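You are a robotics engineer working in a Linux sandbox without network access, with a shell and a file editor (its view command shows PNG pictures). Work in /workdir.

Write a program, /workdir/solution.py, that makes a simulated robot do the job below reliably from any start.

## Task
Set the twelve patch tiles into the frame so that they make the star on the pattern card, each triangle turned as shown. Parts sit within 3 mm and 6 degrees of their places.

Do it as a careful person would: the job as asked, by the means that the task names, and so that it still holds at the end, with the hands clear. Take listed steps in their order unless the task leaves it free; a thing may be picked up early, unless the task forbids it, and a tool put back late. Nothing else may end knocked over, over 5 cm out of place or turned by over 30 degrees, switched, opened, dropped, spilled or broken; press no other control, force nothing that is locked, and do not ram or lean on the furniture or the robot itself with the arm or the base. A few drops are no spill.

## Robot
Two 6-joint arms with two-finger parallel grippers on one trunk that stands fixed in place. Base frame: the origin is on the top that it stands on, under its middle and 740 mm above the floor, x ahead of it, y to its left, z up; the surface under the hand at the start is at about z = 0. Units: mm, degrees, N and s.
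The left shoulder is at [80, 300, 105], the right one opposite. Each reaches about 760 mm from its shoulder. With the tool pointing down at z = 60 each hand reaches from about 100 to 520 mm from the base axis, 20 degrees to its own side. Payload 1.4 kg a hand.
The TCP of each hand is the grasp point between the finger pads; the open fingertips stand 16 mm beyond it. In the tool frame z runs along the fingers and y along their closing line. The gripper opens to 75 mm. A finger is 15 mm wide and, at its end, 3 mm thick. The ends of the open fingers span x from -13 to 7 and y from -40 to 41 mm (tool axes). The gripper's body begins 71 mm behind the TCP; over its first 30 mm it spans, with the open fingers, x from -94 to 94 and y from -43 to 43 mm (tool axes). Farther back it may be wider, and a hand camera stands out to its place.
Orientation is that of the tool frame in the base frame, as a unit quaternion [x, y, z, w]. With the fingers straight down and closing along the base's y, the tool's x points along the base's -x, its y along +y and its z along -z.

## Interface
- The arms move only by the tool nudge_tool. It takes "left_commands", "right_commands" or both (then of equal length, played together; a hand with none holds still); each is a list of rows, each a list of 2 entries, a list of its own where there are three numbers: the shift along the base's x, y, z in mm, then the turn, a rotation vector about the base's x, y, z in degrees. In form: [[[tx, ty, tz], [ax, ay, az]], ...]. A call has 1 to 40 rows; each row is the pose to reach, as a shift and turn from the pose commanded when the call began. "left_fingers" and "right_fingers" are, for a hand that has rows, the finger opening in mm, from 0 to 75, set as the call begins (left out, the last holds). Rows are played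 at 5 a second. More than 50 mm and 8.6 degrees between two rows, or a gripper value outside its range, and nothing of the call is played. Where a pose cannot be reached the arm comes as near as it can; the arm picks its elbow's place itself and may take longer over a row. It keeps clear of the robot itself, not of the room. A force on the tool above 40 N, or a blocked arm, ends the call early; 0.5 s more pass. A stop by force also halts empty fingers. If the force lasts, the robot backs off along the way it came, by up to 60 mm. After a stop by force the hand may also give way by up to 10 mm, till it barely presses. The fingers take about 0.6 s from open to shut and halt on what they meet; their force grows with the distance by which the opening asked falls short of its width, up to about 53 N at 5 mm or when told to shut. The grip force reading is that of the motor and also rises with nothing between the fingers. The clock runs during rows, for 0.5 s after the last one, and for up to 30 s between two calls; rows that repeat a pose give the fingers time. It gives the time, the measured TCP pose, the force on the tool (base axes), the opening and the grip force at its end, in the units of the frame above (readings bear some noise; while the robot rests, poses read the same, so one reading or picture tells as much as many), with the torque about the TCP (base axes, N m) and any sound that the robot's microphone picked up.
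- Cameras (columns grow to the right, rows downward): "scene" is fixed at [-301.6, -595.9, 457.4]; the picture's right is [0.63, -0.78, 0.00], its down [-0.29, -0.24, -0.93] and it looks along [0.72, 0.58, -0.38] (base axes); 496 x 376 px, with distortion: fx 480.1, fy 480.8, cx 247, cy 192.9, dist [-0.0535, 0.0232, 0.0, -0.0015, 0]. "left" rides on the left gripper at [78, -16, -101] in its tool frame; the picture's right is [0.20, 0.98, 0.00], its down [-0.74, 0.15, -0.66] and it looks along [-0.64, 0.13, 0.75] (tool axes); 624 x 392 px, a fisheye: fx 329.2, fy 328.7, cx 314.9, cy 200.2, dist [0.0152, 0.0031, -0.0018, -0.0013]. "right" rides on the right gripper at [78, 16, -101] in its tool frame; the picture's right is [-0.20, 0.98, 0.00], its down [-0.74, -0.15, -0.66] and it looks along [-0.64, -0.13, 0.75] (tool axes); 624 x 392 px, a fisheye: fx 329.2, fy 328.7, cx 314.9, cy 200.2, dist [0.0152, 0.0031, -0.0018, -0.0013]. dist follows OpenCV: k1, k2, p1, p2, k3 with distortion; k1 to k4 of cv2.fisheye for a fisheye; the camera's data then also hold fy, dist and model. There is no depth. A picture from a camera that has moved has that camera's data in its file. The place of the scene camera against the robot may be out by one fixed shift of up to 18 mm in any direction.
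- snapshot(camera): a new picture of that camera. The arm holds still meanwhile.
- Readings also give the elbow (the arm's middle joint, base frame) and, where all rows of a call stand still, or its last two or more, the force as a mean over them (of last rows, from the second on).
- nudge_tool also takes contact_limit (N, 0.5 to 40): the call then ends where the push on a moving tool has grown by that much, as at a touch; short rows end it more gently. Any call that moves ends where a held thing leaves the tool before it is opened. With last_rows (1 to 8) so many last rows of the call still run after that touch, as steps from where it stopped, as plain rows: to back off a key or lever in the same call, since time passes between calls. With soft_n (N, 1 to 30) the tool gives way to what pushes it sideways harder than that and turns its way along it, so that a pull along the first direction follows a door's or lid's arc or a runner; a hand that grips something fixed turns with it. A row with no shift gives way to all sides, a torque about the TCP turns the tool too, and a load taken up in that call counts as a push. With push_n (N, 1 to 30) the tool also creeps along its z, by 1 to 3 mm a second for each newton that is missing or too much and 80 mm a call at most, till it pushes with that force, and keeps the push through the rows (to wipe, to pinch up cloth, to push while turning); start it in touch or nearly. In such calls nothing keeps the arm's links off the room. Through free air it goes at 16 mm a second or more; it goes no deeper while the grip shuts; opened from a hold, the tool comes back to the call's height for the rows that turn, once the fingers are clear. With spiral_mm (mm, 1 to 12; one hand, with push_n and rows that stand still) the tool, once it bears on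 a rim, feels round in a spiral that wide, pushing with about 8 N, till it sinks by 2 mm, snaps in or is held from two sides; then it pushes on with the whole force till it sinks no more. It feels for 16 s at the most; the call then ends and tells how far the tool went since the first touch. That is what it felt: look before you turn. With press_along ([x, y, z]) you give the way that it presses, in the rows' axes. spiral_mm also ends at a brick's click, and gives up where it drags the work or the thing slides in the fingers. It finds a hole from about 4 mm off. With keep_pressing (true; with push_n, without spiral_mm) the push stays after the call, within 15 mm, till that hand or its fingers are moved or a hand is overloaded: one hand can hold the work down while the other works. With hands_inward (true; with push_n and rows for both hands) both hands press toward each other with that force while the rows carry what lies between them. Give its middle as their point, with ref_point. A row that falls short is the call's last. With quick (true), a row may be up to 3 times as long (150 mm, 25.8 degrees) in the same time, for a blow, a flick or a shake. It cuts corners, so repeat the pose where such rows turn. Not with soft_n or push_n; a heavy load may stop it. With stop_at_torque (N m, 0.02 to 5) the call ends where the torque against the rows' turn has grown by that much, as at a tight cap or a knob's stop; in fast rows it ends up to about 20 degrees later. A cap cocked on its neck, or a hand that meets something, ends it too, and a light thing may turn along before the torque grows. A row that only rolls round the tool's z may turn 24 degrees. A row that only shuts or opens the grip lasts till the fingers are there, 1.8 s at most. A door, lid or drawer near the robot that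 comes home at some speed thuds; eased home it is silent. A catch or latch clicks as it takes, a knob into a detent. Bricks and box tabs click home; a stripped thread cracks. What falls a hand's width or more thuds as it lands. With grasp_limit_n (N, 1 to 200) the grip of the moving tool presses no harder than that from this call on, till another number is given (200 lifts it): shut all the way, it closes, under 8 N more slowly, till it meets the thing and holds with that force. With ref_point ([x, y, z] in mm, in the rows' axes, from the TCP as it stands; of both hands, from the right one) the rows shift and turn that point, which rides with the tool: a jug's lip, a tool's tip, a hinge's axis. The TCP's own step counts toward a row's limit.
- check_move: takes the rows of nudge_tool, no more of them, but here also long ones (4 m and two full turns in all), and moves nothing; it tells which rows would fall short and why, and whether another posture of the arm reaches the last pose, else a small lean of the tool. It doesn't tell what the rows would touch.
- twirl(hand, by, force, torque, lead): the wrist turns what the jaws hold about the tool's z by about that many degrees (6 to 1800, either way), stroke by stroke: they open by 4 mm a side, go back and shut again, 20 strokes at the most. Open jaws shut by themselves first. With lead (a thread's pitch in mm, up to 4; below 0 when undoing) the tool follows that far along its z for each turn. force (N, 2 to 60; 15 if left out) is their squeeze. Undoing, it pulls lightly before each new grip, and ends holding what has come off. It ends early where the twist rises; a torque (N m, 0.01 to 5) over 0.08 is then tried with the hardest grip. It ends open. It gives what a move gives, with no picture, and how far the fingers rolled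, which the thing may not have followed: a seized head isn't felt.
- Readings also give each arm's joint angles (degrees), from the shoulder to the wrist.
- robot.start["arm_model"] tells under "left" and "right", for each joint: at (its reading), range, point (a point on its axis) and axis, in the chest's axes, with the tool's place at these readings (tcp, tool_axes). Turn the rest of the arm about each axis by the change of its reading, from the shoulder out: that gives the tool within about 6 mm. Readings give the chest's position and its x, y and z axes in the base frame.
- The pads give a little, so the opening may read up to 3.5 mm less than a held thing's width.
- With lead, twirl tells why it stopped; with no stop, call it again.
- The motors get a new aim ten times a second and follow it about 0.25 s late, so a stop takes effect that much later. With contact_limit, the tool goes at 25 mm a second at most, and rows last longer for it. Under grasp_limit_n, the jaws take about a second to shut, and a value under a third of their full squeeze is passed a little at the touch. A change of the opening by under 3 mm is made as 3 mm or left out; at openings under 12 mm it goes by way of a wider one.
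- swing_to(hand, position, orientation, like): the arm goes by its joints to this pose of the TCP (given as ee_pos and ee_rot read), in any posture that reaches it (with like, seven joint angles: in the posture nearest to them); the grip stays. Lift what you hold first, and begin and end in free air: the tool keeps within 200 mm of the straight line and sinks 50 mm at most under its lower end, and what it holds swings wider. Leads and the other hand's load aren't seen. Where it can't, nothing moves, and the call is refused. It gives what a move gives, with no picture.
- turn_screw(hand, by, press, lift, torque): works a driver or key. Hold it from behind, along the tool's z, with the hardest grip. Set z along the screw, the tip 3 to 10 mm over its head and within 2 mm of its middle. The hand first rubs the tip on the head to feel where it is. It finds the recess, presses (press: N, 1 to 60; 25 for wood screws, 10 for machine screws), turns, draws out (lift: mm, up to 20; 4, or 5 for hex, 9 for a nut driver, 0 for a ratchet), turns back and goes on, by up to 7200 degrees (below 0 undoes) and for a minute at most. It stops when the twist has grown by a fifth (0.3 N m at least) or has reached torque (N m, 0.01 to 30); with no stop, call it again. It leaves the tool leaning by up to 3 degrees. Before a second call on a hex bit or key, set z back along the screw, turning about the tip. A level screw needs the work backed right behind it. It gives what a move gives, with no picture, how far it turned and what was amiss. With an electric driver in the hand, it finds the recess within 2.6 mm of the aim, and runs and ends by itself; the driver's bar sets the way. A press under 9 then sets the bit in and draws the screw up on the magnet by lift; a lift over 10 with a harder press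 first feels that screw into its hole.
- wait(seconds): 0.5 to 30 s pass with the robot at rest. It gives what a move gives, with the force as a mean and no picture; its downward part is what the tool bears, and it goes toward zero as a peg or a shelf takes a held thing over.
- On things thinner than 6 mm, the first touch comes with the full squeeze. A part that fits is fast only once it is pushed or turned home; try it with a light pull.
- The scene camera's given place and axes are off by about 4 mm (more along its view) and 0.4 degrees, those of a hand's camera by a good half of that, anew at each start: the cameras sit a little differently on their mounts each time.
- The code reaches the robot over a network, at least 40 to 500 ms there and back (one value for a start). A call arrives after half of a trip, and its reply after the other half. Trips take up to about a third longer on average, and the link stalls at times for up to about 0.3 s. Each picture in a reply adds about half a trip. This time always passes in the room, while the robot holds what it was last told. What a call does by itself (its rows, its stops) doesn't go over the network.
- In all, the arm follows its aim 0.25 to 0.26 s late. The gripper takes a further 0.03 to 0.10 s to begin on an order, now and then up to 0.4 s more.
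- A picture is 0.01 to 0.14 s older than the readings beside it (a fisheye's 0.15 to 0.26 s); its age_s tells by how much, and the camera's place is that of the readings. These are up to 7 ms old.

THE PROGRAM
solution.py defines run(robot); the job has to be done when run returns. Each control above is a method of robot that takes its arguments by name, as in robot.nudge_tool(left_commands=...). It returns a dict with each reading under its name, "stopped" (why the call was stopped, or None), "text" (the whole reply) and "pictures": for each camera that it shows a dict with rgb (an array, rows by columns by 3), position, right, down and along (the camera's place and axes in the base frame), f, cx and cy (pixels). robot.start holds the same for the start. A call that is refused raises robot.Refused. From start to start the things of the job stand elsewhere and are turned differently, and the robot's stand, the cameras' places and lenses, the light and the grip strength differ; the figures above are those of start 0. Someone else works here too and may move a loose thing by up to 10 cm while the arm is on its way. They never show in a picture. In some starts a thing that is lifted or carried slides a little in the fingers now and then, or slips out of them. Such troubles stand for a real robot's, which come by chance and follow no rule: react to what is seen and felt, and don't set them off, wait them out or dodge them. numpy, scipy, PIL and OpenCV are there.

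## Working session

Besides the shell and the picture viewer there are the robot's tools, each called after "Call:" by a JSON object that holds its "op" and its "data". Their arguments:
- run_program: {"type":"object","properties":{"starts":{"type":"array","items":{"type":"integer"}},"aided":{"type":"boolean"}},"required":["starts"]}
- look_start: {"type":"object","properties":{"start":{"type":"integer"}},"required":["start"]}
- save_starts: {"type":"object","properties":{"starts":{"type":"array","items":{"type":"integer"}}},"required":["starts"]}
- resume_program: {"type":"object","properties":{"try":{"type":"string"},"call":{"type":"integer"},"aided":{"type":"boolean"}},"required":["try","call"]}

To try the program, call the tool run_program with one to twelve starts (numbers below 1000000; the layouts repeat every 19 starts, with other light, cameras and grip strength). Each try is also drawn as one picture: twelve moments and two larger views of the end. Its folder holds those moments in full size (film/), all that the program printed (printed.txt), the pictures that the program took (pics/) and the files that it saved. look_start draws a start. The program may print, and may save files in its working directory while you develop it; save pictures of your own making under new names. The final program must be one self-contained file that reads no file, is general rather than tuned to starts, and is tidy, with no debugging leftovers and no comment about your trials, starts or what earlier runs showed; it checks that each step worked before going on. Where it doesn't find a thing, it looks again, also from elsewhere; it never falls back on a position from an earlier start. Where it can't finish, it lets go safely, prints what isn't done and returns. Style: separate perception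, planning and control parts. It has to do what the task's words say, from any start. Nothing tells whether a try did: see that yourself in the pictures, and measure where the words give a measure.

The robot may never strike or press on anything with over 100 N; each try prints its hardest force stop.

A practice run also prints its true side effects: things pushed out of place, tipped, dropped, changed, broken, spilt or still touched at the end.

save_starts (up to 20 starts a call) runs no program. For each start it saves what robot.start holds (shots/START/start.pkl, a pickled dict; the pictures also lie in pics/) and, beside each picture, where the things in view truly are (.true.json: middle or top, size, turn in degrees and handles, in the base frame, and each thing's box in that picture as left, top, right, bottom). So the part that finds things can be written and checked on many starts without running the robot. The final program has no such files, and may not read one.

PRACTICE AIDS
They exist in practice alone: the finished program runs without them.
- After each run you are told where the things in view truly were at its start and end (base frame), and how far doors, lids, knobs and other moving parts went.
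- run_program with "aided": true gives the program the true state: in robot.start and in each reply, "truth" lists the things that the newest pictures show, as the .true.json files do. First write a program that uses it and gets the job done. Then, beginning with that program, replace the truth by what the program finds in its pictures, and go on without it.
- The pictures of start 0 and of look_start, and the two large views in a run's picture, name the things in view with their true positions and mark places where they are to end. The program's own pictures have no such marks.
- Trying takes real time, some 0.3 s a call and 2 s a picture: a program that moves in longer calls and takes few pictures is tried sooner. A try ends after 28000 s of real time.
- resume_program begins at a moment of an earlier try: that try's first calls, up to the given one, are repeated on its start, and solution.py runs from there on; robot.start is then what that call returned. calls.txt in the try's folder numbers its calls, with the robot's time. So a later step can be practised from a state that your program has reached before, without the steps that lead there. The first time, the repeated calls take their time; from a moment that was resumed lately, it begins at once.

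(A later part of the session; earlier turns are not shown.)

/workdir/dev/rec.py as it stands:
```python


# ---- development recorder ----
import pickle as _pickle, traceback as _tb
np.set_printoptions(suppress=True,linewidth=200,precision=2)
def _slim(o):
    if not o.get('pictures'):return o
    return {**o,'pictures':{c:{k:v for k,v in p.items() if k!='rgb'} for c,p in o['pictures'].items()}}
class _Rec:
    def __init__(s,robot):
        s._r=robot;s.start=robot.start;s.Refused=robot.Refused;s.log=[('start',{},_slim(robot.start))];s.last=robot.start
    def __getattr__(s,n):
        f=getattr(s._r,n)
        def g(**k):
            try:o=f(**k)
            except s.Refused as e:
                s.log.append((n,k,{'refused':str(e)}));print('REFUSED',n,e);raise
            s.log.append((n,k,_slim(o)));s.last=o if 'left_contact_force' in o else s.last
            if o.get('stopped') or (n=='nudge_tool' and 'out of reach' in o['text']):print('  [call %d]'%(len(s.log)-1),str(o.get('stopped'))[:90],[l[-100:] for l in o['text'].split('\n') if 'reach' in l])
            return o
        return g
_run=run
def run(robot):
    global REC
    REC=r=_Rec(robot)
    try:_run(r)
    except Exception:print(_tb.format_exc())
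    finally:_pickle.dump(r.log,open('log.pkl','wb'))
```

```bash
cd /workdir && ls src dev && wc -l src/*.py && cat dev/build.sh
```

```text
dev:
all.sh
arm0.py
build.sh
cam.py
dump.py
e3.py
e4.py
e5.py
e6.py
ed.py
fit0.py
kin.py
load.py
mont.py
poses0.pkl
rec.py
ref.py
replay.py
smoke.py
t1.py
t10.py
t11.py
t12.py
t13.py
t14.py
t15.py
t16.py
t17.py
t18.py
t19.py
t2.py
t20.py
t21.py
t22.py
t23.py
t24.py
t25.py
t26.py
t27.py
t28.py
t29.py
t3.py
t30.py
t31.py
t32.py
t33.py
t4.py
t5.py
t6.py
t7.py
t8.py
t9.py
templates.pkl
tex.py
vf.py
vt.py

src:
a_geometry.py
b_view.py
c_calibration.py
d_frame.py
e_tiles.py
f_card.py
g_world.py
j_plan.py
m_hand.py
z_job.py
  181 src/a_geometry.py
  239 src/b_view.py
  118 src/c_calibration.py
   55 src/d_frame.py
  164 src/e_tiles.py
   84 src/f_card.py
  130 src/g_world.py
  208 src/j_plan.py
  110 src/m_hand.py
  298 src/z_job.py
 1587 total
#!/bin/bash
# usage: build.sh [extra files]; "final" builds without recorder
cd /workdir
if [ "$1" = final ]; then cat src/[a-z]_*.py > solution.py
elif [ -z "$1" ]; then cat src/[a-z]_*.py dev/rec.py > solution.py
else cat src/[a-y]_*.py "$@" dev/rec.py > solution.py; fi
python3 -m py_compile solution.py && wc -l solution.py
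```

```bash
cd /workdir && cat src/a_geometry.py src/b_view.py src/c_calibration.py src/d_frame.py
```

```text
"""Sets twelve patch tiles into their frame as the pattern card shows.

Parts: geometry and kinematics, perception, planning, control, and the job.
Lengths are in mm, angles in degrees and forces in N.
"""
import copy
import itertools
from dataclasses import dataclass, replace

import cv2
import numpy as np
from scipy.optimize import linear_sum_assignment
from scipy.spatial.transform import Rotation

# =============================================================================
# Geometry and kinematics
# =============================================================================

BOARD_Z = 8.0           # top of the work board
TILE = 45.0             # side of a tile
TILE_HEIGHT = 19.0
OUTLINE = 44.5          # side of a tile as a picture shows it
BEVEL = 1.0             # of a tile's edges
FRAME = 260.0           # side of the frame
PITCH = 60.0            # from pocket to pocket
POCKET = 46.5           # side of a pocket
RIM = 16.0              # top of the frame above its foot
FLOOR = 9.3             # floor of a pocket above the frame's foot
FINGER_TIP = 16.0       # fingertips beyond the TCP

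X, Y, Z = np.eye(3)
SIDES = np.array([X, Y, -X, -Y])
TOOL_DOWN = np.diag([-1.0, 1.0, -1.0])
TILE_CORNERS = np.array([*itertools.product((-TILE / 2, TILE / 2), (-TILE / 2, TILE / 2), (0, -TILE_HEIGHT))])
CORNERS = [(i, j) for i in (0, 3) for j in (0, 3)]
CELLS = [c for c in itertools.product(range(4), repeat=2) if c not in CORNERS]


def turn(vector):
    """Rotation matrices for rotation vectors."""
    vector = np.asarray(vector, float)
    matrix = Rotation.from_rotvec(vector.reshape(-1, 3), degrees=True).as_matrix()
    return matrix.reshape(vector.shape[:-1] + (3, 3))


def turn_vector(matrix):
    """Rotation vectors for rotation matrices."""
    vector = Rotation.from_matrix(matrix.reshape(-1, 3, 3)).as_rotvec(degrees=True)
    return vector.reshape(matrix.shape[:-2] + (3,))


def wrap(angle, period=360.0):
    return (angle + period / 2) % period - period / 2


def norm(vectors):
    return np.linalg.norm(vectors, axis=-1)


def unit(vectors):
    return vectors / np.maximum(norm(vectors), 1e-9)[..., None]


class Pose:
    """A rigid transform: position p and rotation matrix R."""

    def __init__(self, p=(0, 0, 0), R=np.eye(3)):
        self.p, self.R = np.array(p, float), np.array(R, float)

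    @staticmethod
    def level(p, yaw):
        return Pose(p, turn(yaw * Z))

    def __matmul__(self, other):
        return Pose(self.place(other.p), self.R @ other.R)

    def inverse(self):
        return Pose(-self.p @ self.R, self.R.T)

    def place(self, points):
        """From this pose's own axes to the outer ones."""
        return np.asarray(points) @ self.R.T + self.p

    def local(self, points):
        """From the outer axes to this pose's own."""
        return (np.asarray(points) - self.p) @ self.R

    def shifted(self, shift):
        return Pose(self.p + shift, self.R)

    def moved(self, twist):
        """Shifted by twist[:3] and turned about its own origin by twist[3:]."""
        return Pose(self.p + twist[:3], turn(twist[3:]) @ self.R)

    def minus(self, other):
        """The twist that moves `other` here."""
        return np.r_[self.p - other.p, turn_vector(self.R @ other.R.T)]

    @property
    def yaw(self):
        return np.degrees(np.arctan2(self.R[1, 0] - self.R[0, 1], self.R[0, 0] + self.R[1, 1]))

    @property
    def tilt(self):
        return np.degrees(np.arccos(np.clip(self.R[2, 2], -1, 1)))


def cell_centre(cell, height=0.0):
    return np.array([(cell[0] - 1.5) * PITCH, (cell[1] - 1.5) * PITCH, height])


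def seated(cell, turns=0):
    """The pose, in the frame's axes, of a tile that sits in a pocket; its origin is the middle of its top."""
    return Pose.level(cell_centre(cell, FLOOR + TILE_HEIGHT), 90 * turns)


def over_frame(frame, point, border=0.0):
    return np.abs(frame.local(point)[:2]).max() < FRAME / 2 + border


def pointing_down(position, yaw, pitch=0.0):
    """A tool pose; with a positive pitch the fingers point away from the camera's side."""
    return Pose(position, turn(yaw * Z) @ turn(-pitch * Y) @ TOOL_DOWN)


class Kinematics:
    """One arm's joints as the robot describes them; works on whole batches."""

    def __init__(self, start, side):
        model, chest = start["arm_model"][side], np.array(start["chest position"])
        self.used = norm(np.array(model["axis"])) > 0.5
        self.home = np.array(model["at"])[self.used]
        self.limits = np.array(model["range"])[self.used]
        self.points = np.array(model["point"])[self.used] + chest
        self.axes = unit(np.array(model["axis"])[self.used])
        self.tool = Pose(model["tcp"] + chest, turn(turn_vector(np.array(model["tool_axes"]).T)))

    def chain(self, q):
        """The tool's position and rotation, and each joint's point and axis."""
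        turns = turn((q - self.home)[..., None] * self.axes)
        R, shift = np.broadcast_to(np.eye(3), q.shape[:-1] + (3, 3)), np.zeros(q.shape[:-1] + (3,))
        points, axes = [], []
        for j, point in enumerate(self.points):
            points.append(R @ point + shift)
            axes.append(R @ self.axes[j])
            R = R @ turns[..., j, :, :]
            shift = points[-1] - R @ point
        return R @ self.tool.p + shift, R @ self.tool.R, np.stack(points, -2), np.stack(axes, -2)

    def pose(self, q):
        return Pose(*self.chain(q)[:2])

    @staticmethod
    def jacobian(p, points, axes):
        """Twist at p for each degree of each joint."""
        shifts = np.radians(np.cross(axes, p[..., None, :] - points))
        return np.concatenate([shifts, axes], -1).swapaxes(-1, -2)

    def solve(self, poses):
        """Joint angles for each pose; NaN where the arm is too short."""
        p, R = np.array([a.p for a in poses]), np.array([a.R for a in poses])
        q = np.tile(self.home, (len(poses), 1))
        weight = np.array([1, 1, 1, 3, 3, 3.0])
        for _ in range(30):
            at_p, at_R, points, axes = self.chain(q)
            miss = np.concatenate([p - at_p, turn_vector(R @ at_R.swapaxes(1, 2))], 1) * weight
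            if norm(miss).max() < 0.01:
                break
            J = self.jacobian(at_p, points, axes) * weight[:, None]
            Jt = J.swapaxes(1, 2)
            step = np.linalg.solve(Jt @ J + 0.01 * np.eye(6), Jt @ miss[..., None])[..., 0]
            q = q + step / np.maximum(np.abs(step).max(1, keepdims=True) / 20, 1)
        q[norm(miss) > 0.2] = np.nan
        return wrap(q)

    def margin(self, q):
        """How far the joints stay from their nearest end."""
        room = np.minimum(q - self.limits[:, 0], self.limits[:, 1] - q).min(-1)
        return np.where(np.isnan(room), -90.0, room)


# =============================================================================
# Perception: pictures and edge fitting
# =============================================================================

# Outline of the two open fingers in the left tool's axes; the right hand is its mirror image.
FINGER_OUTLINES = (
    (-1, [(9, -39, 10), (4.5, -37.5, 14), (-48, -37.5, -51), (-16, -52, -72), (4.5, -62, -62),
          (5.5, -61.5, -53), (13, -43, -17)]),
    (1, [(5.5, 39, 18.5), (-4, 37.5, 16), (-45, 37.5, -37), (14, 54, -73), (14, 53.5, -55), (8, 45, -18.5)]),
)
BODY_ROW = 0.83         # below this share of its height a hand picture shows the gripper's body

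# Colour differences that rise across the different kinds of edge.
BRIGHTER = np.array([1, 1, 1]) / 3
BLUER = np.array([-1.0, 0, 1])
REDDER = np.array([1.0, -1, 0])
YELLOWER = np.array([0, 1.0, -1])


def sample(image, pixels):
    """Bilinear values of an image at pixel positions of any shape."""
    flat = pixels.reshape(-1, 2).astype(np.float32)
    grid = np.resize(flat, (len(flat) // 1024 + 1, 1024, 2))
    values = cv2.remap(image, grid, None, cv2.INTER_LINEAR, borderMode=cv2.BORDER_REPLICATE)
    channels = image.shape[2:]
    return values.reshape((-1,) + channels)[:len(flat)].reshape(pixels.shape[:-1] + channels)


class View:
    """A picture of a hand's fisheye camera, and which of its pixels the gripper hides."""

    def __init__(self, picture, mount, opening):
        self.rgb = picture["rgb"].astype(np.float32)
        self.focal = np.array([picture["f"], picture["fy"]])
        self.centre = np.array([picture["cx"], picture["cy"]])
        self.bend = np.r_[np.array(picture["dist"])[::-1], 1.0]
        self.size = np.array(self.rgb.shape[1::-1])
        self.mount, self.opening = mount, opening
        self.hidden = self._gripper_mask()

    def _gripper_mask(self):
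        mask = np.zeros(self.rgb.shape[:2], np.uint8)
        mirror = np.array([1, -np.sign(self.mount.p[1]), 1])
        steps = np.linspace(0, 1, 6)[:, None, None]
        for side, outline in FINGER_OUTLINES:
            corners = (np.array(outline) - side * Y * (75 - self.opening) / 2) * mirror
            points = (corners + steps * (np.roll(corners, -1, 0) - corners)).swapaxes(0, 1)
            cv2.fillPoly(mask, [self.project(self.mount.local(points.reshape(-1, 3))).astype(np.int32)], 1)
        columns = (self.size[0] * np.array([0.15, 0.85])).astype(int)
        mask[int(BODY_ROW * self.size[1]):, columns[0]:columns[1]] = 1
        mask = cv2.dilate(mask, cv2.getStructuringElement(cv2.MORPH_ELLIPSE, (11, 11)))
        mask[:2] = mask[-2:] = mask[:, :2] = mask[:, -2:] = 1
        return mask

    def project(self, points):
        """Pixels of points given in the camera's axes."""
        radius = np.maximum(norm(points[..., :2]), 1e-9)
        angle = np.minimum(np.arctan2(radius, points[..., 2]), 1.5)
        bent = angle * np.polyval(self.bend, angle ** 2)
        return points[..., :2] * (bent / radius)[..., None] * self.focal + self.centre

    def rays(self, pixels):
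        """Unit rays of pixels, in the camera's axes."""
        flat = (np.asarray(pixels, float) - self.centre) / self.focal
        angle = bent = np.maximum(norm(flat), 1e-9)
        for _ in range(4):
            angle = bent / np.polyval(self.bend, angle ** 2)
        return np.concatenate([flat * (np.sin(angle) / bent)[..., None], np.cos(angle)[..., None]], -1)

    def shows(self, pixels):
        return sample(self.hidden, pixels) == 0

    def unmasked(self):
        """The same view for things that lie before the fingers."""
        view = copy.copy(self)
        view.hidden = np.pad(np.zeros_like(self.hidden)[2:-2, 2:-2], 2, constant_values=1)
        return view

    def past_tile(self, pose):
        """The same view for things that lie beyond a tile with this pose in the camera's axes."""
        view = copy.copy(self)
        outline = cv2.convexHull(self.project(pose.place(1.08 * TILE_CORNERS)).astype(np.int32))
        view.hidden = cv2.fillConvexPoly(self.hidden.copy(), outline, 1)
        return view

    def colours(self, points):
        """The colours at points given in the camera's axes, and which of them are in sight."""
        pixels = self.project(points)
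        return sample(self.rgb, pixels), self.shows(pixels) & (points[..., 2] > 0)


class Map:
    """A square of a plane as a view shows it, seen squarely; `plane` is in the camera's axes."""

    def __init__(self, view, plane, half, step):
        self.plane, self.step = plane, step
        ticks = np.arange(-half, half + step / 2, step)
        self.points = np.stack(np.meshgrid(ticks, ticks, [0.0], indexing="ij"), -1)[:, :, 0]
        seen = plane.place(self.points)
        self.rgb, self.shown = view.colours(seen)
        self.shown &= np.abs(unit(seen) @ plane.R[:, 2]) > 0.4

    def window(self, half, yaw):
        """The points of a filter's window, in the axes of a thing with this yaw."""
        ticks = np.arange(-round(half / self.step), round(half / self.step) + 1) * self.step
        return np.stack(np.meshgrid(ticks, ticks, [0.0], indexing="ij"), -1)[:, :, 0] @ turn(yaw * Z)

    def match(self, values, kernel):
        return cv2.filter2D((values * self.shown).astype(np.float32), -1, kernel.astype(np.float32),
                            borderType=cv2.BORDER_CONSTANT)

    def peaks(self, scores, yaws, floor, apart):
        """Poses at which the scores, one layer a yaw, are highest; the best comes first."""
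        best, poses = np.max(scores, 0), []
        while best.max() > floor:
            at = np.unravel_index(best.argmax(), best.shape)
            yaw = yaws[np.argmax([layer[at] for layer in scores])]
            poses.append(self.plane @ Pose.level(self.points[at], yaw))
            best[norm(self.points - self.points[at]) < apart] = floor
        return poses


@dataclass
class Edges:
    """Points on a thing's edges, in its own axes."""
    points: np.ndarray
    along: np.ndarray       # the edge's direction
    across: np.ndarray      # the way in which `rise` is expected
    rise: np.ndarray        # the colour difference that rises across the edge
    weight: np.ndarray
    level: np.ndarray       # what that difference has to reach, as a share of the brightness

    @staticmethod
    def line(middle, along, half, count, across, rise, weight=1.0, level=-np.inf):
        points = middle + np.linspace(-half, half, count)[:, None] * along
        return Edges(points, *(np.array([value] * count) for value in (along, across, rise, weight, level)))

    @staticmethod
    def join(parts):
        return Edges(*(np.concatenate(values) for values in zip(*(vars(p).values() for p in parts))))

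    def where(self, chosen):
        return Edges(*(values[chosen] for values in vars(self).values()))

    def placed(self, pose):
        return replace(self, points=pose.place(self.points), along=self.along @ pose.R.T, across=self.across @ pose.R.T)


def behind_tiles(points, eye, tiles):
    """Which points a tile hides from the eye."""
    hidden = np.zeros(len(points), bool)
    half = np.array([TILE, TILE, TILE_HEIGHT]) / 2 + 0.8
    for tile in tiles:
        start = tile.local(eye) + Z * TILE_HEIGHT / 2
        way = tile.local(points) + Z * TILE_HEIGHT / 2 - start
        way[np.abs(way) < 1e-9] = 1e-9
        ends = np.stack([(-half - start) / way, (half - start) / way])
        enter, leave = ends.min(0).max(1), ends.max(0).min(1)
        hidden |= (enter < leave) & (enter < 1 - 6 / norm(way))
    return hidden


def find_edges(view, edges, reach):
    """Looks up to `reach` pixels to either side of edges given in the camera's axes.

    Returns the pixel found for each point, the normal in the picture, whether the
    point is in sight and whether an edge was found there.
    """
    pixels = view.project(edges.points)
    along = unit(view.project(edges.points + 0.5 * edges.along) - pixels)
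    normal = np.stack([-along[:, 1], along[:, 0]], 1)
    normal *= np.sign(((view.project(edges.points + 0.5 * edges.across) - pixels) * normal).sum(1))[:, None]
    stride = 0.5 if reach < 10 else 1.0
    steps = np.arange(-reach - 1.5, reach + 1.51, stride)
    line = pixels[:, None] + steps[:, None] * normal[:, None]
    colours = sum(sample(view.rgb, line + k * along[:, None]) for k in (-1.5, 0, 1.5)) / 3
    value, light, shown = (colours * edges.rise[:, None]).sum(2), colours.mean(2) + 15, view.shows(line)
    slope = (value[:, 3:] - value[:, :-3]) * (shown[:, 3:] & shown[:, :-3]) / light.mean(1, keepdims=True)
    offsets = (steps[3:] + steps[:-3]) / 2
    beyond = np.minimum(np.searchsorted(steps, offsets[1:-1] + 2.5), len(steps) - 1)
    reached = (value / light)[:, beyond] > edges.level[:, None]
    peak = (slope[:, 1:-1] >= slope[:, :-2]) & (slope[:, 1:-1] > slope[:, 2:]) & reached
    score = slope[:, 1:-1] * peak * np.exp(-0.5 * (offsets[1:-1] / reach) ** 2)
    best, rows = score.argmax(1) + 1, np.arange(len(pixels))
    before, top, after = slope[rows, best - 1], slope[rows, best], slope[rows, best + 1]
    offset = offsets[best] + stride * np.clip((after - before) / np.maximum(2 * (2 * top - before - after), 1e-6), -1, 1)
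    in_sight = view.shows(pixels)
    return pixels + offset[:, None] * normal, normal, in_sight, in_sight & (score.max(1) > 0.03)


@dataclass
class Fit:
    """A thing's pose in the camera's axes, as its edges tell it."""
    pose: Pose
    information: np.ndarray     # of the edges alone, about a twist of the pose
    matched: int                # edge points that lie where the pose puts them
    in_sight: int

    @property
    def share(self):
        return self.matched / max(self.in_sight, 1)

    @property
    def covariance(self):
        return np.linalg.inv(self.information + 1e-6 * np.eye(6)) + np.diag([0.1] * 3 + [0.04] * 3) ** 2


def fit_edges(view, model, start, prior, covariance, reaches):
    """Fits a pose, in the camera's axes, to the picture, searching ever more narrowly.

    `model(pose, reach)` gives the edges to look for; `prior` and `covariance` tell
    where the thing is expected.
    """
    pose, stiffness = start, np.linalg.inv(covariance)
    for reach in reaches:
        edges = model(pose, reach)
        target, normal, in_sight, found = find_edges(view, edges.placed(pose), reach)
        points, target, normal = edges.points[found], target[found], normal[found]
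        if len(points) < 10:
            return Fit(pose, np.zeros((6, 6)), 0, in_sight.sum())
        for scale in reach * np.array([0.6, 0.4, 0.25, 0.25]):
            at = pose.place(points)
            pixels = view.project(at)
            miss = ((pixels - target) * normal).sum(1)
            slope = np.stack([((view.project(at + 0.1 * axis) - pixels) * normal).sum(1) / 0.1 for axis in (X, Y, Z)], 1)
            J = np.hstack([slope, np.radians(np.cross(at - pose.p, slope))])
            weight = edges.weight[found] / (1 + (miss / scale) ** 2) / (1.5 * scale) ** 2
            information = (J.T * weight) @ J
            pull = (J.T * weight) @ miss + stiffness @ pose.minus(prior)
            pose = pose.moved(-np.linalg.solve(information + stiffness, pull))
    return Fit(pose, information, (np.abs(miss) < 1.0).sum(), in_sight.sum())


def spread(axes, shifts, turns):
    """Covariance of a twist with these deviations along and about the given axes."""
    both = np.kron(np.eye(2), axes)
    return (both * np.r_[shifts, turns] ** 2) @ both.T


# =============================================================================
# Perception: where the hands truly are
# =============================================================================

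class Calibration:
    """A Kalman filter on how far each hand is from its reading, and on the frame's place.

    Every picture in which the frame is found improves both.
    """
    OFFSET, GAIN, PLAY = slice(0, 6), slice(6, 12), slice(12, 18)   # of the joints
    FOOT, MOUNT = slice(18, 24), slice(24, 30)                      # of the arm and of its camera
    PLAY_SPREAD = np.array([0.2, 0.15, 0.15, 0.25, 0.3, 0.2])
    ARM_SPREAD = np.r_[[2.0] * 6, [0.01] * 6, PLAY_SPREAD, 4, 4, 2.5, [0.2] * 3, [1.0] * 3, [0.3] * 3]
    FRAME_PART = slice(60, 64)                                      # x, y, z and yaw

    def __init__(self, kinematics, mounts):
        self.kinematics, self.mounts = kinematics, mounts
        self.part = {side: slice(30 * i, 30 * i + 30) for i, side in enumerate(kinematics)}
        self.joints = {side: arm.home for side, arm in kinematics.items()}
        self.state = np.zeros(64)
        self.covariance = np.diag(np.r_[self.ARM_SPREAD, self.ARM_SPREAD, np.ones(4)] ** 2)

    @property
    def frame(self):
        values = self.state[self.FRAME_PART]
        return Pose.level(values[:3], values[3])

    def set_frame(self, pose):
        self.state[self.FRAME_PART] = np.r_[pose.p, pose.yaw]
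        self.covariance[self.FRAME_PART] = self.covariance[:, self.FRAME_PART] = 0
        self.covariance[self.FRAME_PART, self.FRAME_PART] = np.diag([30.0, 30, 1, 8]) ** 2

    def loosen_frame(self, shift, yaw):
        """The frame may have been pushed by about so much."""
        self.covariance[self.FRAME_PART, self.FRAME_PART] += np.diag([shift, shift, 0, yaw]) ** 2

    def follow(self, side, joints):
        """What was learnt about the joints' play fades as they move on."""
        keep = 0.87 * np.exp(-np.abs(joints - self.joints[side]) / 8.0)
        index = np.arange(64)[self.part[side]][self.PLAY]
        self.state[index] *= keep
        self.covariance[index] *= keep[:, None]
        self.covariance[:, index] *= keep
        self.covariance[index, index] += self.PLAY_SPREAD ** 2 * (1 - keep ** 2)
        self.joints[side] = joints

    def _joint_error(self, side, joints):
        own = self.state[self.part[side]]
        return own[self.OFFSET] + own[self.GAIN] * (joints - self.kinematics[side].home) + own[self.PLAY]

    def _foot(self, side):
        """The move of the whole arm on its stand."""
        foot = Pose(self.kinematics[side].points[0])
        return foot.moved(self.state[self.part[side]][self.FOOT]) @ foot.inverse()

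    def mount(self, side):
        return self.mounts[side].moved(self.state[self.part[side]][self.MOUNT])

    def true_tool(self, side, reading):
        """Where the tool is when it reads so, at the present joint angles."""
        arm, joints = self.kinematics[side], self.joints[side]
        true = arm.pose(joints + self._joint_error(side, joints))
        return self._foot(side) @ true @ arm.pose(joints).inverse() @ reading

    def joints_for(self, side, poses):
        """The joint readings at which the tool truly takes these poses."""
        back = self._foot(side).inverse()
        true = self.kinematics[side].solve([back @ pose for pose in poses])
        return true - self._joint_error(side, true - self._joint_error(side, true))

    def poses_at(self, side, joints):
        """Where the tool truly is at these joint readings."""
        p, R, _, _ = self.kinematics[side].chain(joints + self._joint_error(side, joints))
        foot = self._foot(side)
        return [foot @ Pose(*both) for both in zip(p, R)]

    def camera(self, side, reading):
        return self.true_tool(side, reading) @ self.mount(side)

    def _frame_seen(self, side, reading):
        """The frame in the camera's axes, and how that changes with the state."""
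        arm, joints = self.kinematics[side], self.joints[side]
        tool, frame = self.true_tool(side, reading), self.frame
        camera = tool @ self.mount(side)
        _, _, points, axes = arm.chain(joints + self._joint_error(side, joints))
        by_joint = arm.jacobian(frame.p, points, axes)

        def by_twist(origin, axes):
            shifts = np.vstack([axes, np.zeros((3, 3))])
            return np.hstack([shifts, arm.jacobian(frame.p, np.tile(origin, (3, 1)), axes.T)])

        slope = np.zeros((6, 64))
        slope[:, self.part[side]] = -np.hstack([by_joint, by_joint * (joints - arm.home), by_joint,
                                                by_twist(arm.points[0], np.eye(3)), by_twist(camera.p, tool.R)])
        slope[:, self.FRAME_PART] = np.eye(6)[:, [0, 1, 2, 5]]
        return camera.inverse() @ frame, np.kron(np.eye(2), camera.R.T) @ slope

    def expect_frame(self, side, reading):
        pose, slope = self._frame_seen(side, reading)
        return pose, slope @ self.covariance @ slope.T + np.diag([0.3] * 3 + [0.08] * 3) ** 2

    def surprise(self, side, reading, fit):
        """By how many standard deviations a fit of the frame differs from what was expected."""
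        pose, covariance = self.expect_frame(side, reading)
        miss = fit.pose.minus(pose)
        return np.sqrt(miss @ np.linalg.solve(covariance + fit.covariance, miss))

    def learn(self, side, reading, fit):
        """Takes in a fit of the frame."""
        noise, before = fit.covariance, self.state.copy()
        for _ in range(3):
            pose, slope = self._frame_seen(side, reading)
            gain = self.covariance @ slope.T @ np.linalg.inv(slope @ self.covariance @ slope.T + noise)
            self.state = before + gain @ (fit.pose.minus(pose) + slope @ (self.state - before))
        keep = np.eye(64) - gain @ slope
        self.covariance = keep @ self.covariance @ keep.T + gain @ noise @ gain.T


# =============================================================================
# Perception: the frame
# =============================================================================

CORNER_TOP = FLOOR + TILE_HEIGHT - BEVEL    # height of the outline of the plain corner patches


def frame_edges(eye, empty_cells, tiles, fine):
    """The frame's edges in sight of an eye; `eye` and `tiles` are in the frame's axes."""
    parts = []
    for out in SIDES:
        along, beyond = np.cross(Z, out), eye @ out - FRAME / 2
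        parts.append(Edges.line(out * FRAME / 2 + Z * RIM * (beyond < 0), along, FRAME / 2 - 5, 50, out, -YELLOWER,
                                1.0 if beyond < 0 else 0.4))
        if fine and beyond > 25:
            parts.append(Edges.line(out * FRAME / 2 + Z * RIM, along, FRAME / 2 - 5, 50, out, -BRIGHTER))
        for cell in CORNERS:
            if (eye - cell_centre(cell)) @ out < TILE / 2 - 3:
                parts.append(Edges.line(cell_centre(cell, CORNER_TOP) + out * OUTLINE / 2, along, 18, 8, out, -BLUER))
            elif not fine:
                parts.append(Edges.line(cell_centre(cell, RIM) + out * TILE / 2, along, 18, 8, out, -BLUER, 0.5))
        if fine:
            parts += [Edges.line(cell_centre(cell, RIM) + out * POCKET / 2, along, 19, 8, out, BRIGHTER)
                      for cell in empty_cells]
    edges = Edges.join(parts)
    raised = np.maximum(edges.points[:, 2:] - RIM, 0)
    backdrop = edges.points + (edges.points - eye) * raised / (eye[2] - edges.points[:, 2:])
    clear = np.where(raised[:, 0] > 0, np.abs(backdrop[:, :2]).max(1) < FRAME / 2 - 1,
                     ~behind_tiles(backdrop, eye, [seated(cell) for cell in CORNERS]))
    return edges.where(clear & ~behind_tiles(backdrop, eye, tiles))


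def fit_frame(view, expected, covariance, empty_cells, tiles):
    """Finds the frame near where it is expected; `tiles` are in the camera's axes."""
    def model(pose, reach):
        back = pose.inverse()
        return frame_edges(back.p, empty_cells, [back @ tile for tile in tiles], fine=reach < 10)

    fits = [fit_edges(view, model, expected, expected, covariance, reaches)
            for reaches in ((9, 7, 5, 3, 2), (35, 25, 15, 8, 5, 3, 2))]
    return max(fits, key=lambda fit: fit.matched)


def find_frames(view, camera):
    """Rough poses, in the camera's axes, of pale squares of the frame's size on the purple board."""
    area = Map(view, camera.inverse() @ Pose([camera.p[0] + 150, camera.p[1], BOARD_Z + RIM]), 480, 6)
    board = area.rgb[..., 1] < 0.435 * (area.rgb[..., 0] + area.rgb[..., 2])
    yaws, scores = np.arange(-45, 45, 5), []
    for yaw in yaws:
        out = np.abs(area.window(230, yaw)).max(-1) - FRAME / 2
        around, inside = (out > 0) & (out < 25), out < 0
        scores.append(area.match(board, around / around.sum() - 2 * inside / inside.sum()))
    return area.peaks(scores, yaws, 0.15, 40)[:4]
```

```bash
cd /workdir && cat src/e_tiles.py src/f_card.py src/g_world.py
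```

```text
# =============================================================================
# Perception: tiles
# =============================================================================

COLOURS = ("blue", "red")
PRINT = 43.85           # side of the dark triangle
PAD_GIVE = 0.75         # a gripped tile is squashed to the opening's reading and this much more


@dataclass(eq=False)
class Tile:
    """The pose's origin is the middle of the top; the dark triangle has the corner (+x, +y)."""
    colour: str
    pose: Pose
    doubt: float = np.inf       # by about how much the sighting may be off
    seat: tuple = None          # the cell and the quarter turns, if it sits in a pocket


def dark_print(rgb, colour):
    """Which of these picture colours are those of a dark triangle."""
    r, g, b = np.moveaxis(rgb, -1, 0)
    light = rgb.mean(-1) + 15
    if colour == "red":
        return r - np.maximum(g, b) > 0.62 * light
    return (b - r > 0.36 * light) & (g - r > 0.06 * light) & (b - g > 0.12 * light)


def inset(points):
    """How far points of a tile's top lie inside its dark triangle."""
    x, y = points[..., 0], points[..., 1]
    return np.minimum((x + y) / np.sqrt(2), TILE / 2 - np.maximum(x, y))


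def find_triangles(area, colour):
    """Rough poses of the dark triangles on a map."""
    dark = dark_print(area.rgb, colour) & area.shown
    if dark.sum() * area.step ** 2 < 300:
        return []
    yaws, scores = np.arange(0, 360, 15), []
    for yaw in yaws:
        depth = inset(area.window(40, yaw))
        inside = depth > 0
        scores.append(area.match(dark, (inside - 1.0 * (depth > -8) * (depth < -1.5)) / inside.sum()))
    return area.peaks(scores, yaws, 0.45, 32)


def find_leaning_triangles(view, area, colour, explained):
    """Rough poses for the dark spots of a map that are far from the explained points, seen on leaning planes."""
    dark = (dark_print(area.rgb, colour) & area.shown).astype(np.uint8)
    count, labels = cv2.connectedComponents(cv2.dilate(dark, np.ones((3, 3))))
    poses = []
    for spot in (labels == label for label in range(1, count)):
        middle = area.plane.place(area.points[spot].mean(0))
        whole = area.shown[spot].all() and 150 < dark[spot].sum() * area.step ** 2 < 2000
        if whole and all(norm(middle - point) > 30 for point in explained):
            for heading, lean in itertools.product(range(0, 360, 60), (18, 38)):
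                plane = Pose(middle, area.plane.R @ turn(turn(heading * Z) @ (lean * X)))
                poses += find_triangles(Map(view, plane, 50, 2.0), colour)[:1]
    return poses


def dark_edge(colour, middle, inward, half, count):
    """An edge of a dark triangle."""
    rise, level = (BLUER, 0.08) if colour == "blue" else (REDDER, 0.35)
    return Edges.line(middle, np.cross(Z, inward), half, count, inward, rise, level=level)


def tile_edges(colour, eye, on_frame, with_foot):
    """A tile's edges in sight of an eye in the tile's axes."""
    ground = np.array([0.5, 0, -1.0]) if on_frame else -Y
    parts = [dark_edge(colour, 0 * Z, unit(X + Y), 26, 20)]
    for out in SIDES:
        along, beyond = np.cross(Z, out), eye @ out - TILE / 2
        bevel = BEVEL * (out if -beyond > eye[2] else Z)
        if out.sum() > 0:
            parts.append(dark_edge(colour, out * PRINT / 2 - bevel, -out, 17, 14))
        elif colour == "red" or beyond < 0:
            rise = -YELLOWER if colour == "red" else ground
            parts.append(Edges.line(out * OUTLINE / 2 - bevel, along, 17, 14, out, rise, 0.5))
        if with_foot and beyond > 0.2 * eye[2]:
            parts.append(Edges.line(out * OUTLINE / 2 - Z * (TILE_HEIGHT - BEVEL), along, 17, 10, out, ground, 0.5))
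    return Edges.join(parts)


def looks_like_tile(view, pose, colour):
    """The share of the top that is in sight; 0 if its colours are not a tile's."""
    ticks = np.linspace(-19, 19, 12)
    points = np.array([(x, y, 0) for x in ticks for y in ticks if x + y > 4])
    mirrored = -points[:, [1, 0, 2]]
    (dark, dark_shown), (light, light_shown) = view.colours(pose.place(points)), view.colours(pose.place(mirrored))
    pairs = dark_shown & light_shown & (points.sum(1) < 15)
    if dark_shown.mean() < 0.5 or light_shown.mean() < 0.25 or pairs.sum() < 5:
        return 0.0
    right = (dark_print(dark[dark_shown], colour).mean() > 0.55 and dark_print(light[light_shown], colour).mean() < 0.15
             and np.median(light[pairs, 1] / (dark[pairs, 1] + 1)) > 1.3)
    return right * (dark_shown.mean() + light_shown.mean()) / 2


def fit_tile(view, colour, start, on_frame):
    """The fit of a lying tile near `start`, in the camera's axes, or None; off the frame its foot shows too."""
    def fit_from(first, with_foot, reaches):
        fit = fit_edges(view, lambda pose, _: tile_edges(colour, pose.inverse().p, on_frame, with_foot),
                        first, first, spread(first.R, (8, 8, 10), (8, 8, 10)), reaches)
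        sound = fit.matched >= 32 and fit.share > 0.72 and looks_like_tile(view, fit.pose, colour) > 0.6
        return fit if sound and norm(fit.pose.p) < 380 else None

    top = fit_from(start, False, (9, 6, 4, 2.5, 2))
    return (top and not on_frame and fit_from(top.pose, True, (4, 2.5, 2))) or top


def find_tiles(view, camera, frame, card, known):
    """The tiles that lie in sight before the card, in the base's axes."""
    def fits_near(colour, poses):
        fits = [fit_tile(view, colour, pose, over_frame(frame, camera.place(pose.p))) for pose in poses]
        return [(colour, fit) for fit in fits if fit]

    ahead = camera.p + 150 * camera.R[:, 2]
    plane = Pose([ahead[0], ahead[1], BOARD_Z + TILE_HEIGHT + 5])
    area = Map(view, camera.inverse() @ plane, 300, 2.5)
    area.shown &= card.clearance(plane.place(area.points)) > -10
    found = []
    for colour in COLOURS:
        expected = [camera.inverse() @ tile.pose for tile in known if tile.colour == colour]
        found += fits_near(colour, expected + find_triangles(area, colour))
        level = [fit.pose.p for _, fit in found if (camera @ fit.pose).tilt < 6]
        found += fits_near(colour, find_leaning_triangles(view, area, colour, level))
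    tiles = []
    for colour, fit in sorted(found, key=lambda both: -both[1].matched):
        pose = camera @ fit.pose
        if all(norm(pose.p - tile.pose.p) > 25 for tile in tiles):
            tiles.append(Tile(colour, pose, min(np.sqrt(np.trace(fit.covariance[:3, :3])), 10.0)))
    return tiles


def find_held_tile(view, held, on_frame):
    """The pose, in the camera's axes, of the tile between the fingers, or None.

    The tile can slide and turn only in the plane of the pads, and they squash it a little.
    """
    view, back = view.unmasked(), view.mount.inverse()
    prior, covariance = back @ held.pose, spread(back.R, (6, 1, 6), (0.5, 8, 0.5))
    squash = 1 - np.abs(held.pose.R[1]) * (1 - (view.opening + PAD_GIVE) / TILE)

    def model(pose, _):
        edges = tile_edges(held.colour, pose.inverse().p, on_frame, True)
        return replace(edges, points=edges.points * squash)

    starts = [prior] + [Pose(rough.p, prior.R) for rough in find_triangles(Map(view, prior, 40, 2.0), held.colour)]
    fits = [fit_edges(view, model, start, prior, covariance, reaches)
            for start in starts for reaches in ((5, 4, 2.5, 2), (14, 9, 6, 4, 2.5, 2))]
    best = max(fits, key=lambda fit: fit.matched)
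    return best.pose if best.matched >= 42 and looks_like_tile(view, best.pose, held.colour) > 0.6 else None


def plainly_gone(view, tile, camera, others):
    """Whether the picture shows a tile's place without its dark triangle."""
    ticks = np.linspace(-16, 16, 7)
    points = tile.pose.place([(x, y, 0) for x in ticks for y in ticks if x + y > 4])
    rgb, shown = view.colours(camera.local(points))
    shown &= ~behind_tiles(points, camera.p, others)
    near = norm(tile.pose.p - camera.p) < 300 and unit(tile.pose.local(camera.p))[2] > 0.5
    return near and shown.mean() > 0.9 and dark_print(rgb, tile.colour).mean() < 0.2


# =============================================================================
# Perception: the pattern card
# =============================================================================

CARD_LEAN = 30.0        # it leans back by about this much


@dataclass
class Card:
    """The pose is that of the printed block: x up the card, y to its left, z out of its face."""
    pose: Pose
    pattern: dict       # for each cell, the tile's colour and its quarter turns

    @property
    def complete(self):
        return len(self.pattern) == len(CELLS)

    def clearance(self, points):
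        """How far points are before the card; it is taken as a wall with sloping flanks."""
        local = self.pose.local(points)
        return local[..., 2] + np.maximum(0, np.maximum(local[..., 1] - 300, -170 - local[..., 1]))


def patch_pose(cell, turns):
    return Pose.level(cell_centre(cell), 90 * turns)


def lay_grid(spots):
    """For each cell the index of the spot that lies in it, for the grid that takes in most spots."""
    grid = np.array([np.r_[cell_centre(cell)[:2], 1] for cell in CELLS])
    best = {}
    for spot, anchor in itertools.product(spots, grid):
        places = grid[:, :2] + spot - anchor[:2]
        for _ in range(3):
            apart = norm(places[:, None] - spots)
            hit = apart.min(1) < 18
            if hit.sum() < 6:
                break
            places = grid @ np.linalg.lstsq(grid[hit], spots[apart.argmin(1)[hit]], rcond=None)[0]
        if hit.sum() > max(len(best), 5):
            best = {cell: index for cell, index, ok in zip(CELLS, apart.argmin(1), hit) if ok}
    return best


def patch_edges(colour):
    legs = [dark_edge(colour, out * TILE / 2, -out, 16, 8) for out in (X, Y)]
    return Edges.join(legs + [dark_edge(colour, 0 * Z, unit(X + Y), 24, 12)])


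def read_block(view, plane):
    """The card near a plane, all in the camera's axes, with as many cells as can be read; or None."""
    area = Map(view, plane, 400, 2.5)
    patches = [(colour, plane.inverse() @ pose) for colour in COLOURS for pose in find_triangles(area, colour)]
    found = lay_grid(np.array([pose.p[:2] for _, pose in patches]))
    if not found:
        return None
    middle = np.mean([patches[i][1].p - cell_centre(cell) for cell, i in found.items()], 0)
    edges = Edges.join([patch_edges(patches[i][0]).placed(patch_pose(cell, round(patches[i][1].yaw / 90)))
                        for cell, i in found.items()])
    rough = plane @ Pose(middle)
    fit = fit_edges(view, lambda *_: edges, rough, rough, spread(rough.R, (40, 40, 60), (10, 6, 8)),
                    (14, 9, 6, 4, 2.5, 2))
    pattern = {}
    for cell in CELLS:
        kinds = [(colour, turns) for colour in COLOURS for turns in range(4)
                 if looks_like_tile(view, fit.pose @ patch_pose(cell, turns), colour) > 0.7]
        if len(kinds) == 1:
            pattern[cell] = kinds[0]
    return Card(fit.pose, pattern) if fit.share > 0.7 else None


def read_card(view, camera, expected):
    """The best reading of a card that stands near the expected point, in the base's axes, or None."""
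    best = None
    for further in (0, 60, -60, 140):
        plane = Pose(expected + further * X, turn((CARD_LEAN - 90) * Y))
        card = read_block(view, camera.inverse() @ plane)
        if card and (best is None or len(card.pattern) > len(best.pattern)):
            best = Card(camera @ card.pose, card.pattern)
            if best.complete:
                break
    return best


# =============================================================================
# Perception: what is known of the table
# =============================================================================

@dataclass
class Sight:
    """What one picture shows."""
    shows_frame: bool
    held: Pose      # the tile in the fingers, in the tool's axes; None if it wasn't found
    tiles: list


class World:
    """The frame, the card and the tiles that lie about, kept up to date from the hands' pictures."""

    def __init__(self, calibration):
        self.calibration = calibration
        self.frame_known = False
        self.card = None
        self.tiles = []

    @property
    def frame(self):
        return self.calibration.frame

    def is_home(self, tile):
        return tile.seat is not None and self.card.pattern[tile.seat[0]] == (tile.colour, tile.seat[1])

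    def open_cells(self):
        done = [tile.seat[0] for tile in self.tiles if self.is_home(tile)]
        return [cell for cell in CELLS if cell not in done]

    def tiles_missing(self):
        wanted = [colour for colour, _ in self.card.pattern.values()]
        known = [tile.colour for tile in self.tiles]
        return sum(max(0, wanted.count(colour) - known.count(colour)) for colour in COLOURS)

    def tiles_over(self, cell):
        """The tiles that lie in or over a pocket."""
        pocket = self.frame @ seated(cell)
        ticks = np.linspace(-TILE / 2, TILE / 2, 5)
        top = [(x, y, 0) for x in ticks for y in ticks]
        return [tile for tile in self.tiles
                if np.abs(pocket.local(tile.pose.place(top))[:, :2]).max(1).min() < TILE / 2 + 3]

    def update(self, view, side, reading, held=None):
        """Takes in a picture; `held` is the tile in the fingers, in the tool's axes."""
        in_hand = None
        if held:
            on_frame = over_frame(self.frame, self.calibration.true_tool(side, reading).p)
            in_hand = find_held_tile(view, held, on_frame)
            view = view.past_tile(in_hand or view.mount.inverse() @ held.pose)
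        shows_frame = self._see_frame(view, side, reading)
        tiles = self._see_tiles(view, self.calibration.camera(side, reading), shows_frame) if self.card else []
        return Sight(shows_frame, in_hand and self.calibration.mount(side) @ in_hand, tiles)

    def _see_frame(self, view, side, reading):
        """Looks for the frame where it is expected, and all about if it plainly isn't there."""
        calibration, camera = self.calibration, self.calibration.camera(side, reading)
        if self.frame_known:
            expected, covariance = calibration.expect_frame(side, reading)
            fit = fit_frame(view, expected, covariance + spread(expected.R, (4, 4, 1), (0.3, 0.3, 1.5)),
                            [cell for cell in CELLS if not self.tiles_over(cell)],
                            [camera.inverse() @ tile.pose for tile in self.tiles])
            if fit.share > 0.7 and fit.matched > 40:
                if calibration.surprise(side, reading, fit) > (6 if fit.matched > 100 else 4):
                    if fit.matched < 180:
                        return False
                    calibration.loosen_frame(10, 3)
                self._learn_frame(side, reading, fit)
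                return True
            if fit.in_sight < 200:
                return False
        for rough in find_frames(view, camera):
            fit = fit_frame(view, rough, spread(rough.R, (30, 30, 15), (5, 5, 8)), [], [])
            if fit.share > 0.7 and fit.matched > 140:
                self._learn_frame(side, reading, fit, anew=True)
                return True
        return False

    def _learn_frame(self, side, reading, fit, anew=False):
        """Tiles that lie on the frame go along with it."""
        before = self.frame
        if anew:
            found = self.calibration.camera(side, reading) @ fit.pose
            self.calibration.set_frame(Pose.level([*found.p[:2], BOARD_Z], before.yaw + wrap(found.yaw - before.yaw, 90)))
            self.frame_known = True
        self.calibration.learn(side, reading, fit)
        for tile in self.tiles:
            if over_frame(before, tile.pose.p):
                tile.pose = self.frame @ before.inverse() @ tile.pose

    def _see_tiles(self, view, camera, shows_frame):
        seen = [tile for tile in find_tiles(view, camera, self.frame, self.card, self.tiles) if self._credible(tile)]
        for tile in seen:
            if over_frame(self.frame, tile.pose.p):
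                tile.doubt = tile.doubt if shows_frame else np.hypot(tile.doubt, 3.0)
                self._find_seat(tile, camera.p, np.clip(tile.doubt / 2, 1.0, 2.2))
            same = [old for old in self.tiles if norm(old.pose.p[:2] - tile.pose.p[:2]) < 30
                    and (old.colour == tile.colour or abs(old.pose.p[2] - tile.pose.p[2]) < 12)]
            if all(self._outdates(tile, old) for old in same):
                self.tiles = [old for old in self.tiles if old not in same] + [tile]
        self.tiles = [tile for tile in self.tiles if tile in seen or not plainly_gone(
            view, tile, camera, [other.pose for other in self.tiles if other is not tile])]
        return seen

    def _credible(self, tile):
        lowest = BOARD_Z + (FLOOR + TILE_HEIGHT - 6) * over_frame(self.frame, tile.pose.p)
        return tile.pose.tilt < 60 and lowest < tile.pose.p[2] < 70 and self.card.clearance(tile.pose.p) > 20

    @staticmethod
    def _outdates(new, old):
        """A sighting counts if it is about as good as the last one or shows that the tile has moved."""
        change = new.pose.minus(old.pose)
        moved = norm(change[:2]) > 6 + 3 * new.doubt or abs(change[5]) > 12 or new.colour != old.colour
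        return moved or new.doubt < max(1.3 * old.doubt, 1.6)

    def _find_seat(self, tile, eye, slack):
        """Notes the pocket in which a tile sits flat. One that seems sunk into the floor is nearer than it looks."""
        level = self.frame.p[2] + FLOOR + TILE_HEIGHT
        height = tile.pose.p[2] - level
        on_level = tile.pose.shifted((eye - tile.pose.p) * height / (tile.pose.p[2] - eye[2]))
        local = self.frame.inverse() @ on_level
        cell = min(CELLS, key=lambda cell: norm(local.p[:2] - cell_centre(cell)[:2]))
        turns = round(local.yaw / 90) % 4
        miss = local.minus(seated(cell, turns))
        if norm(miss[:2]) < 2.5 * slack and height < 2.5 * slack and local.tilt < 1 + 3.5 * slack and abs(miss[5]) < 4:
            tile.pose, tile.seat = on_level, (cell, turns)
```

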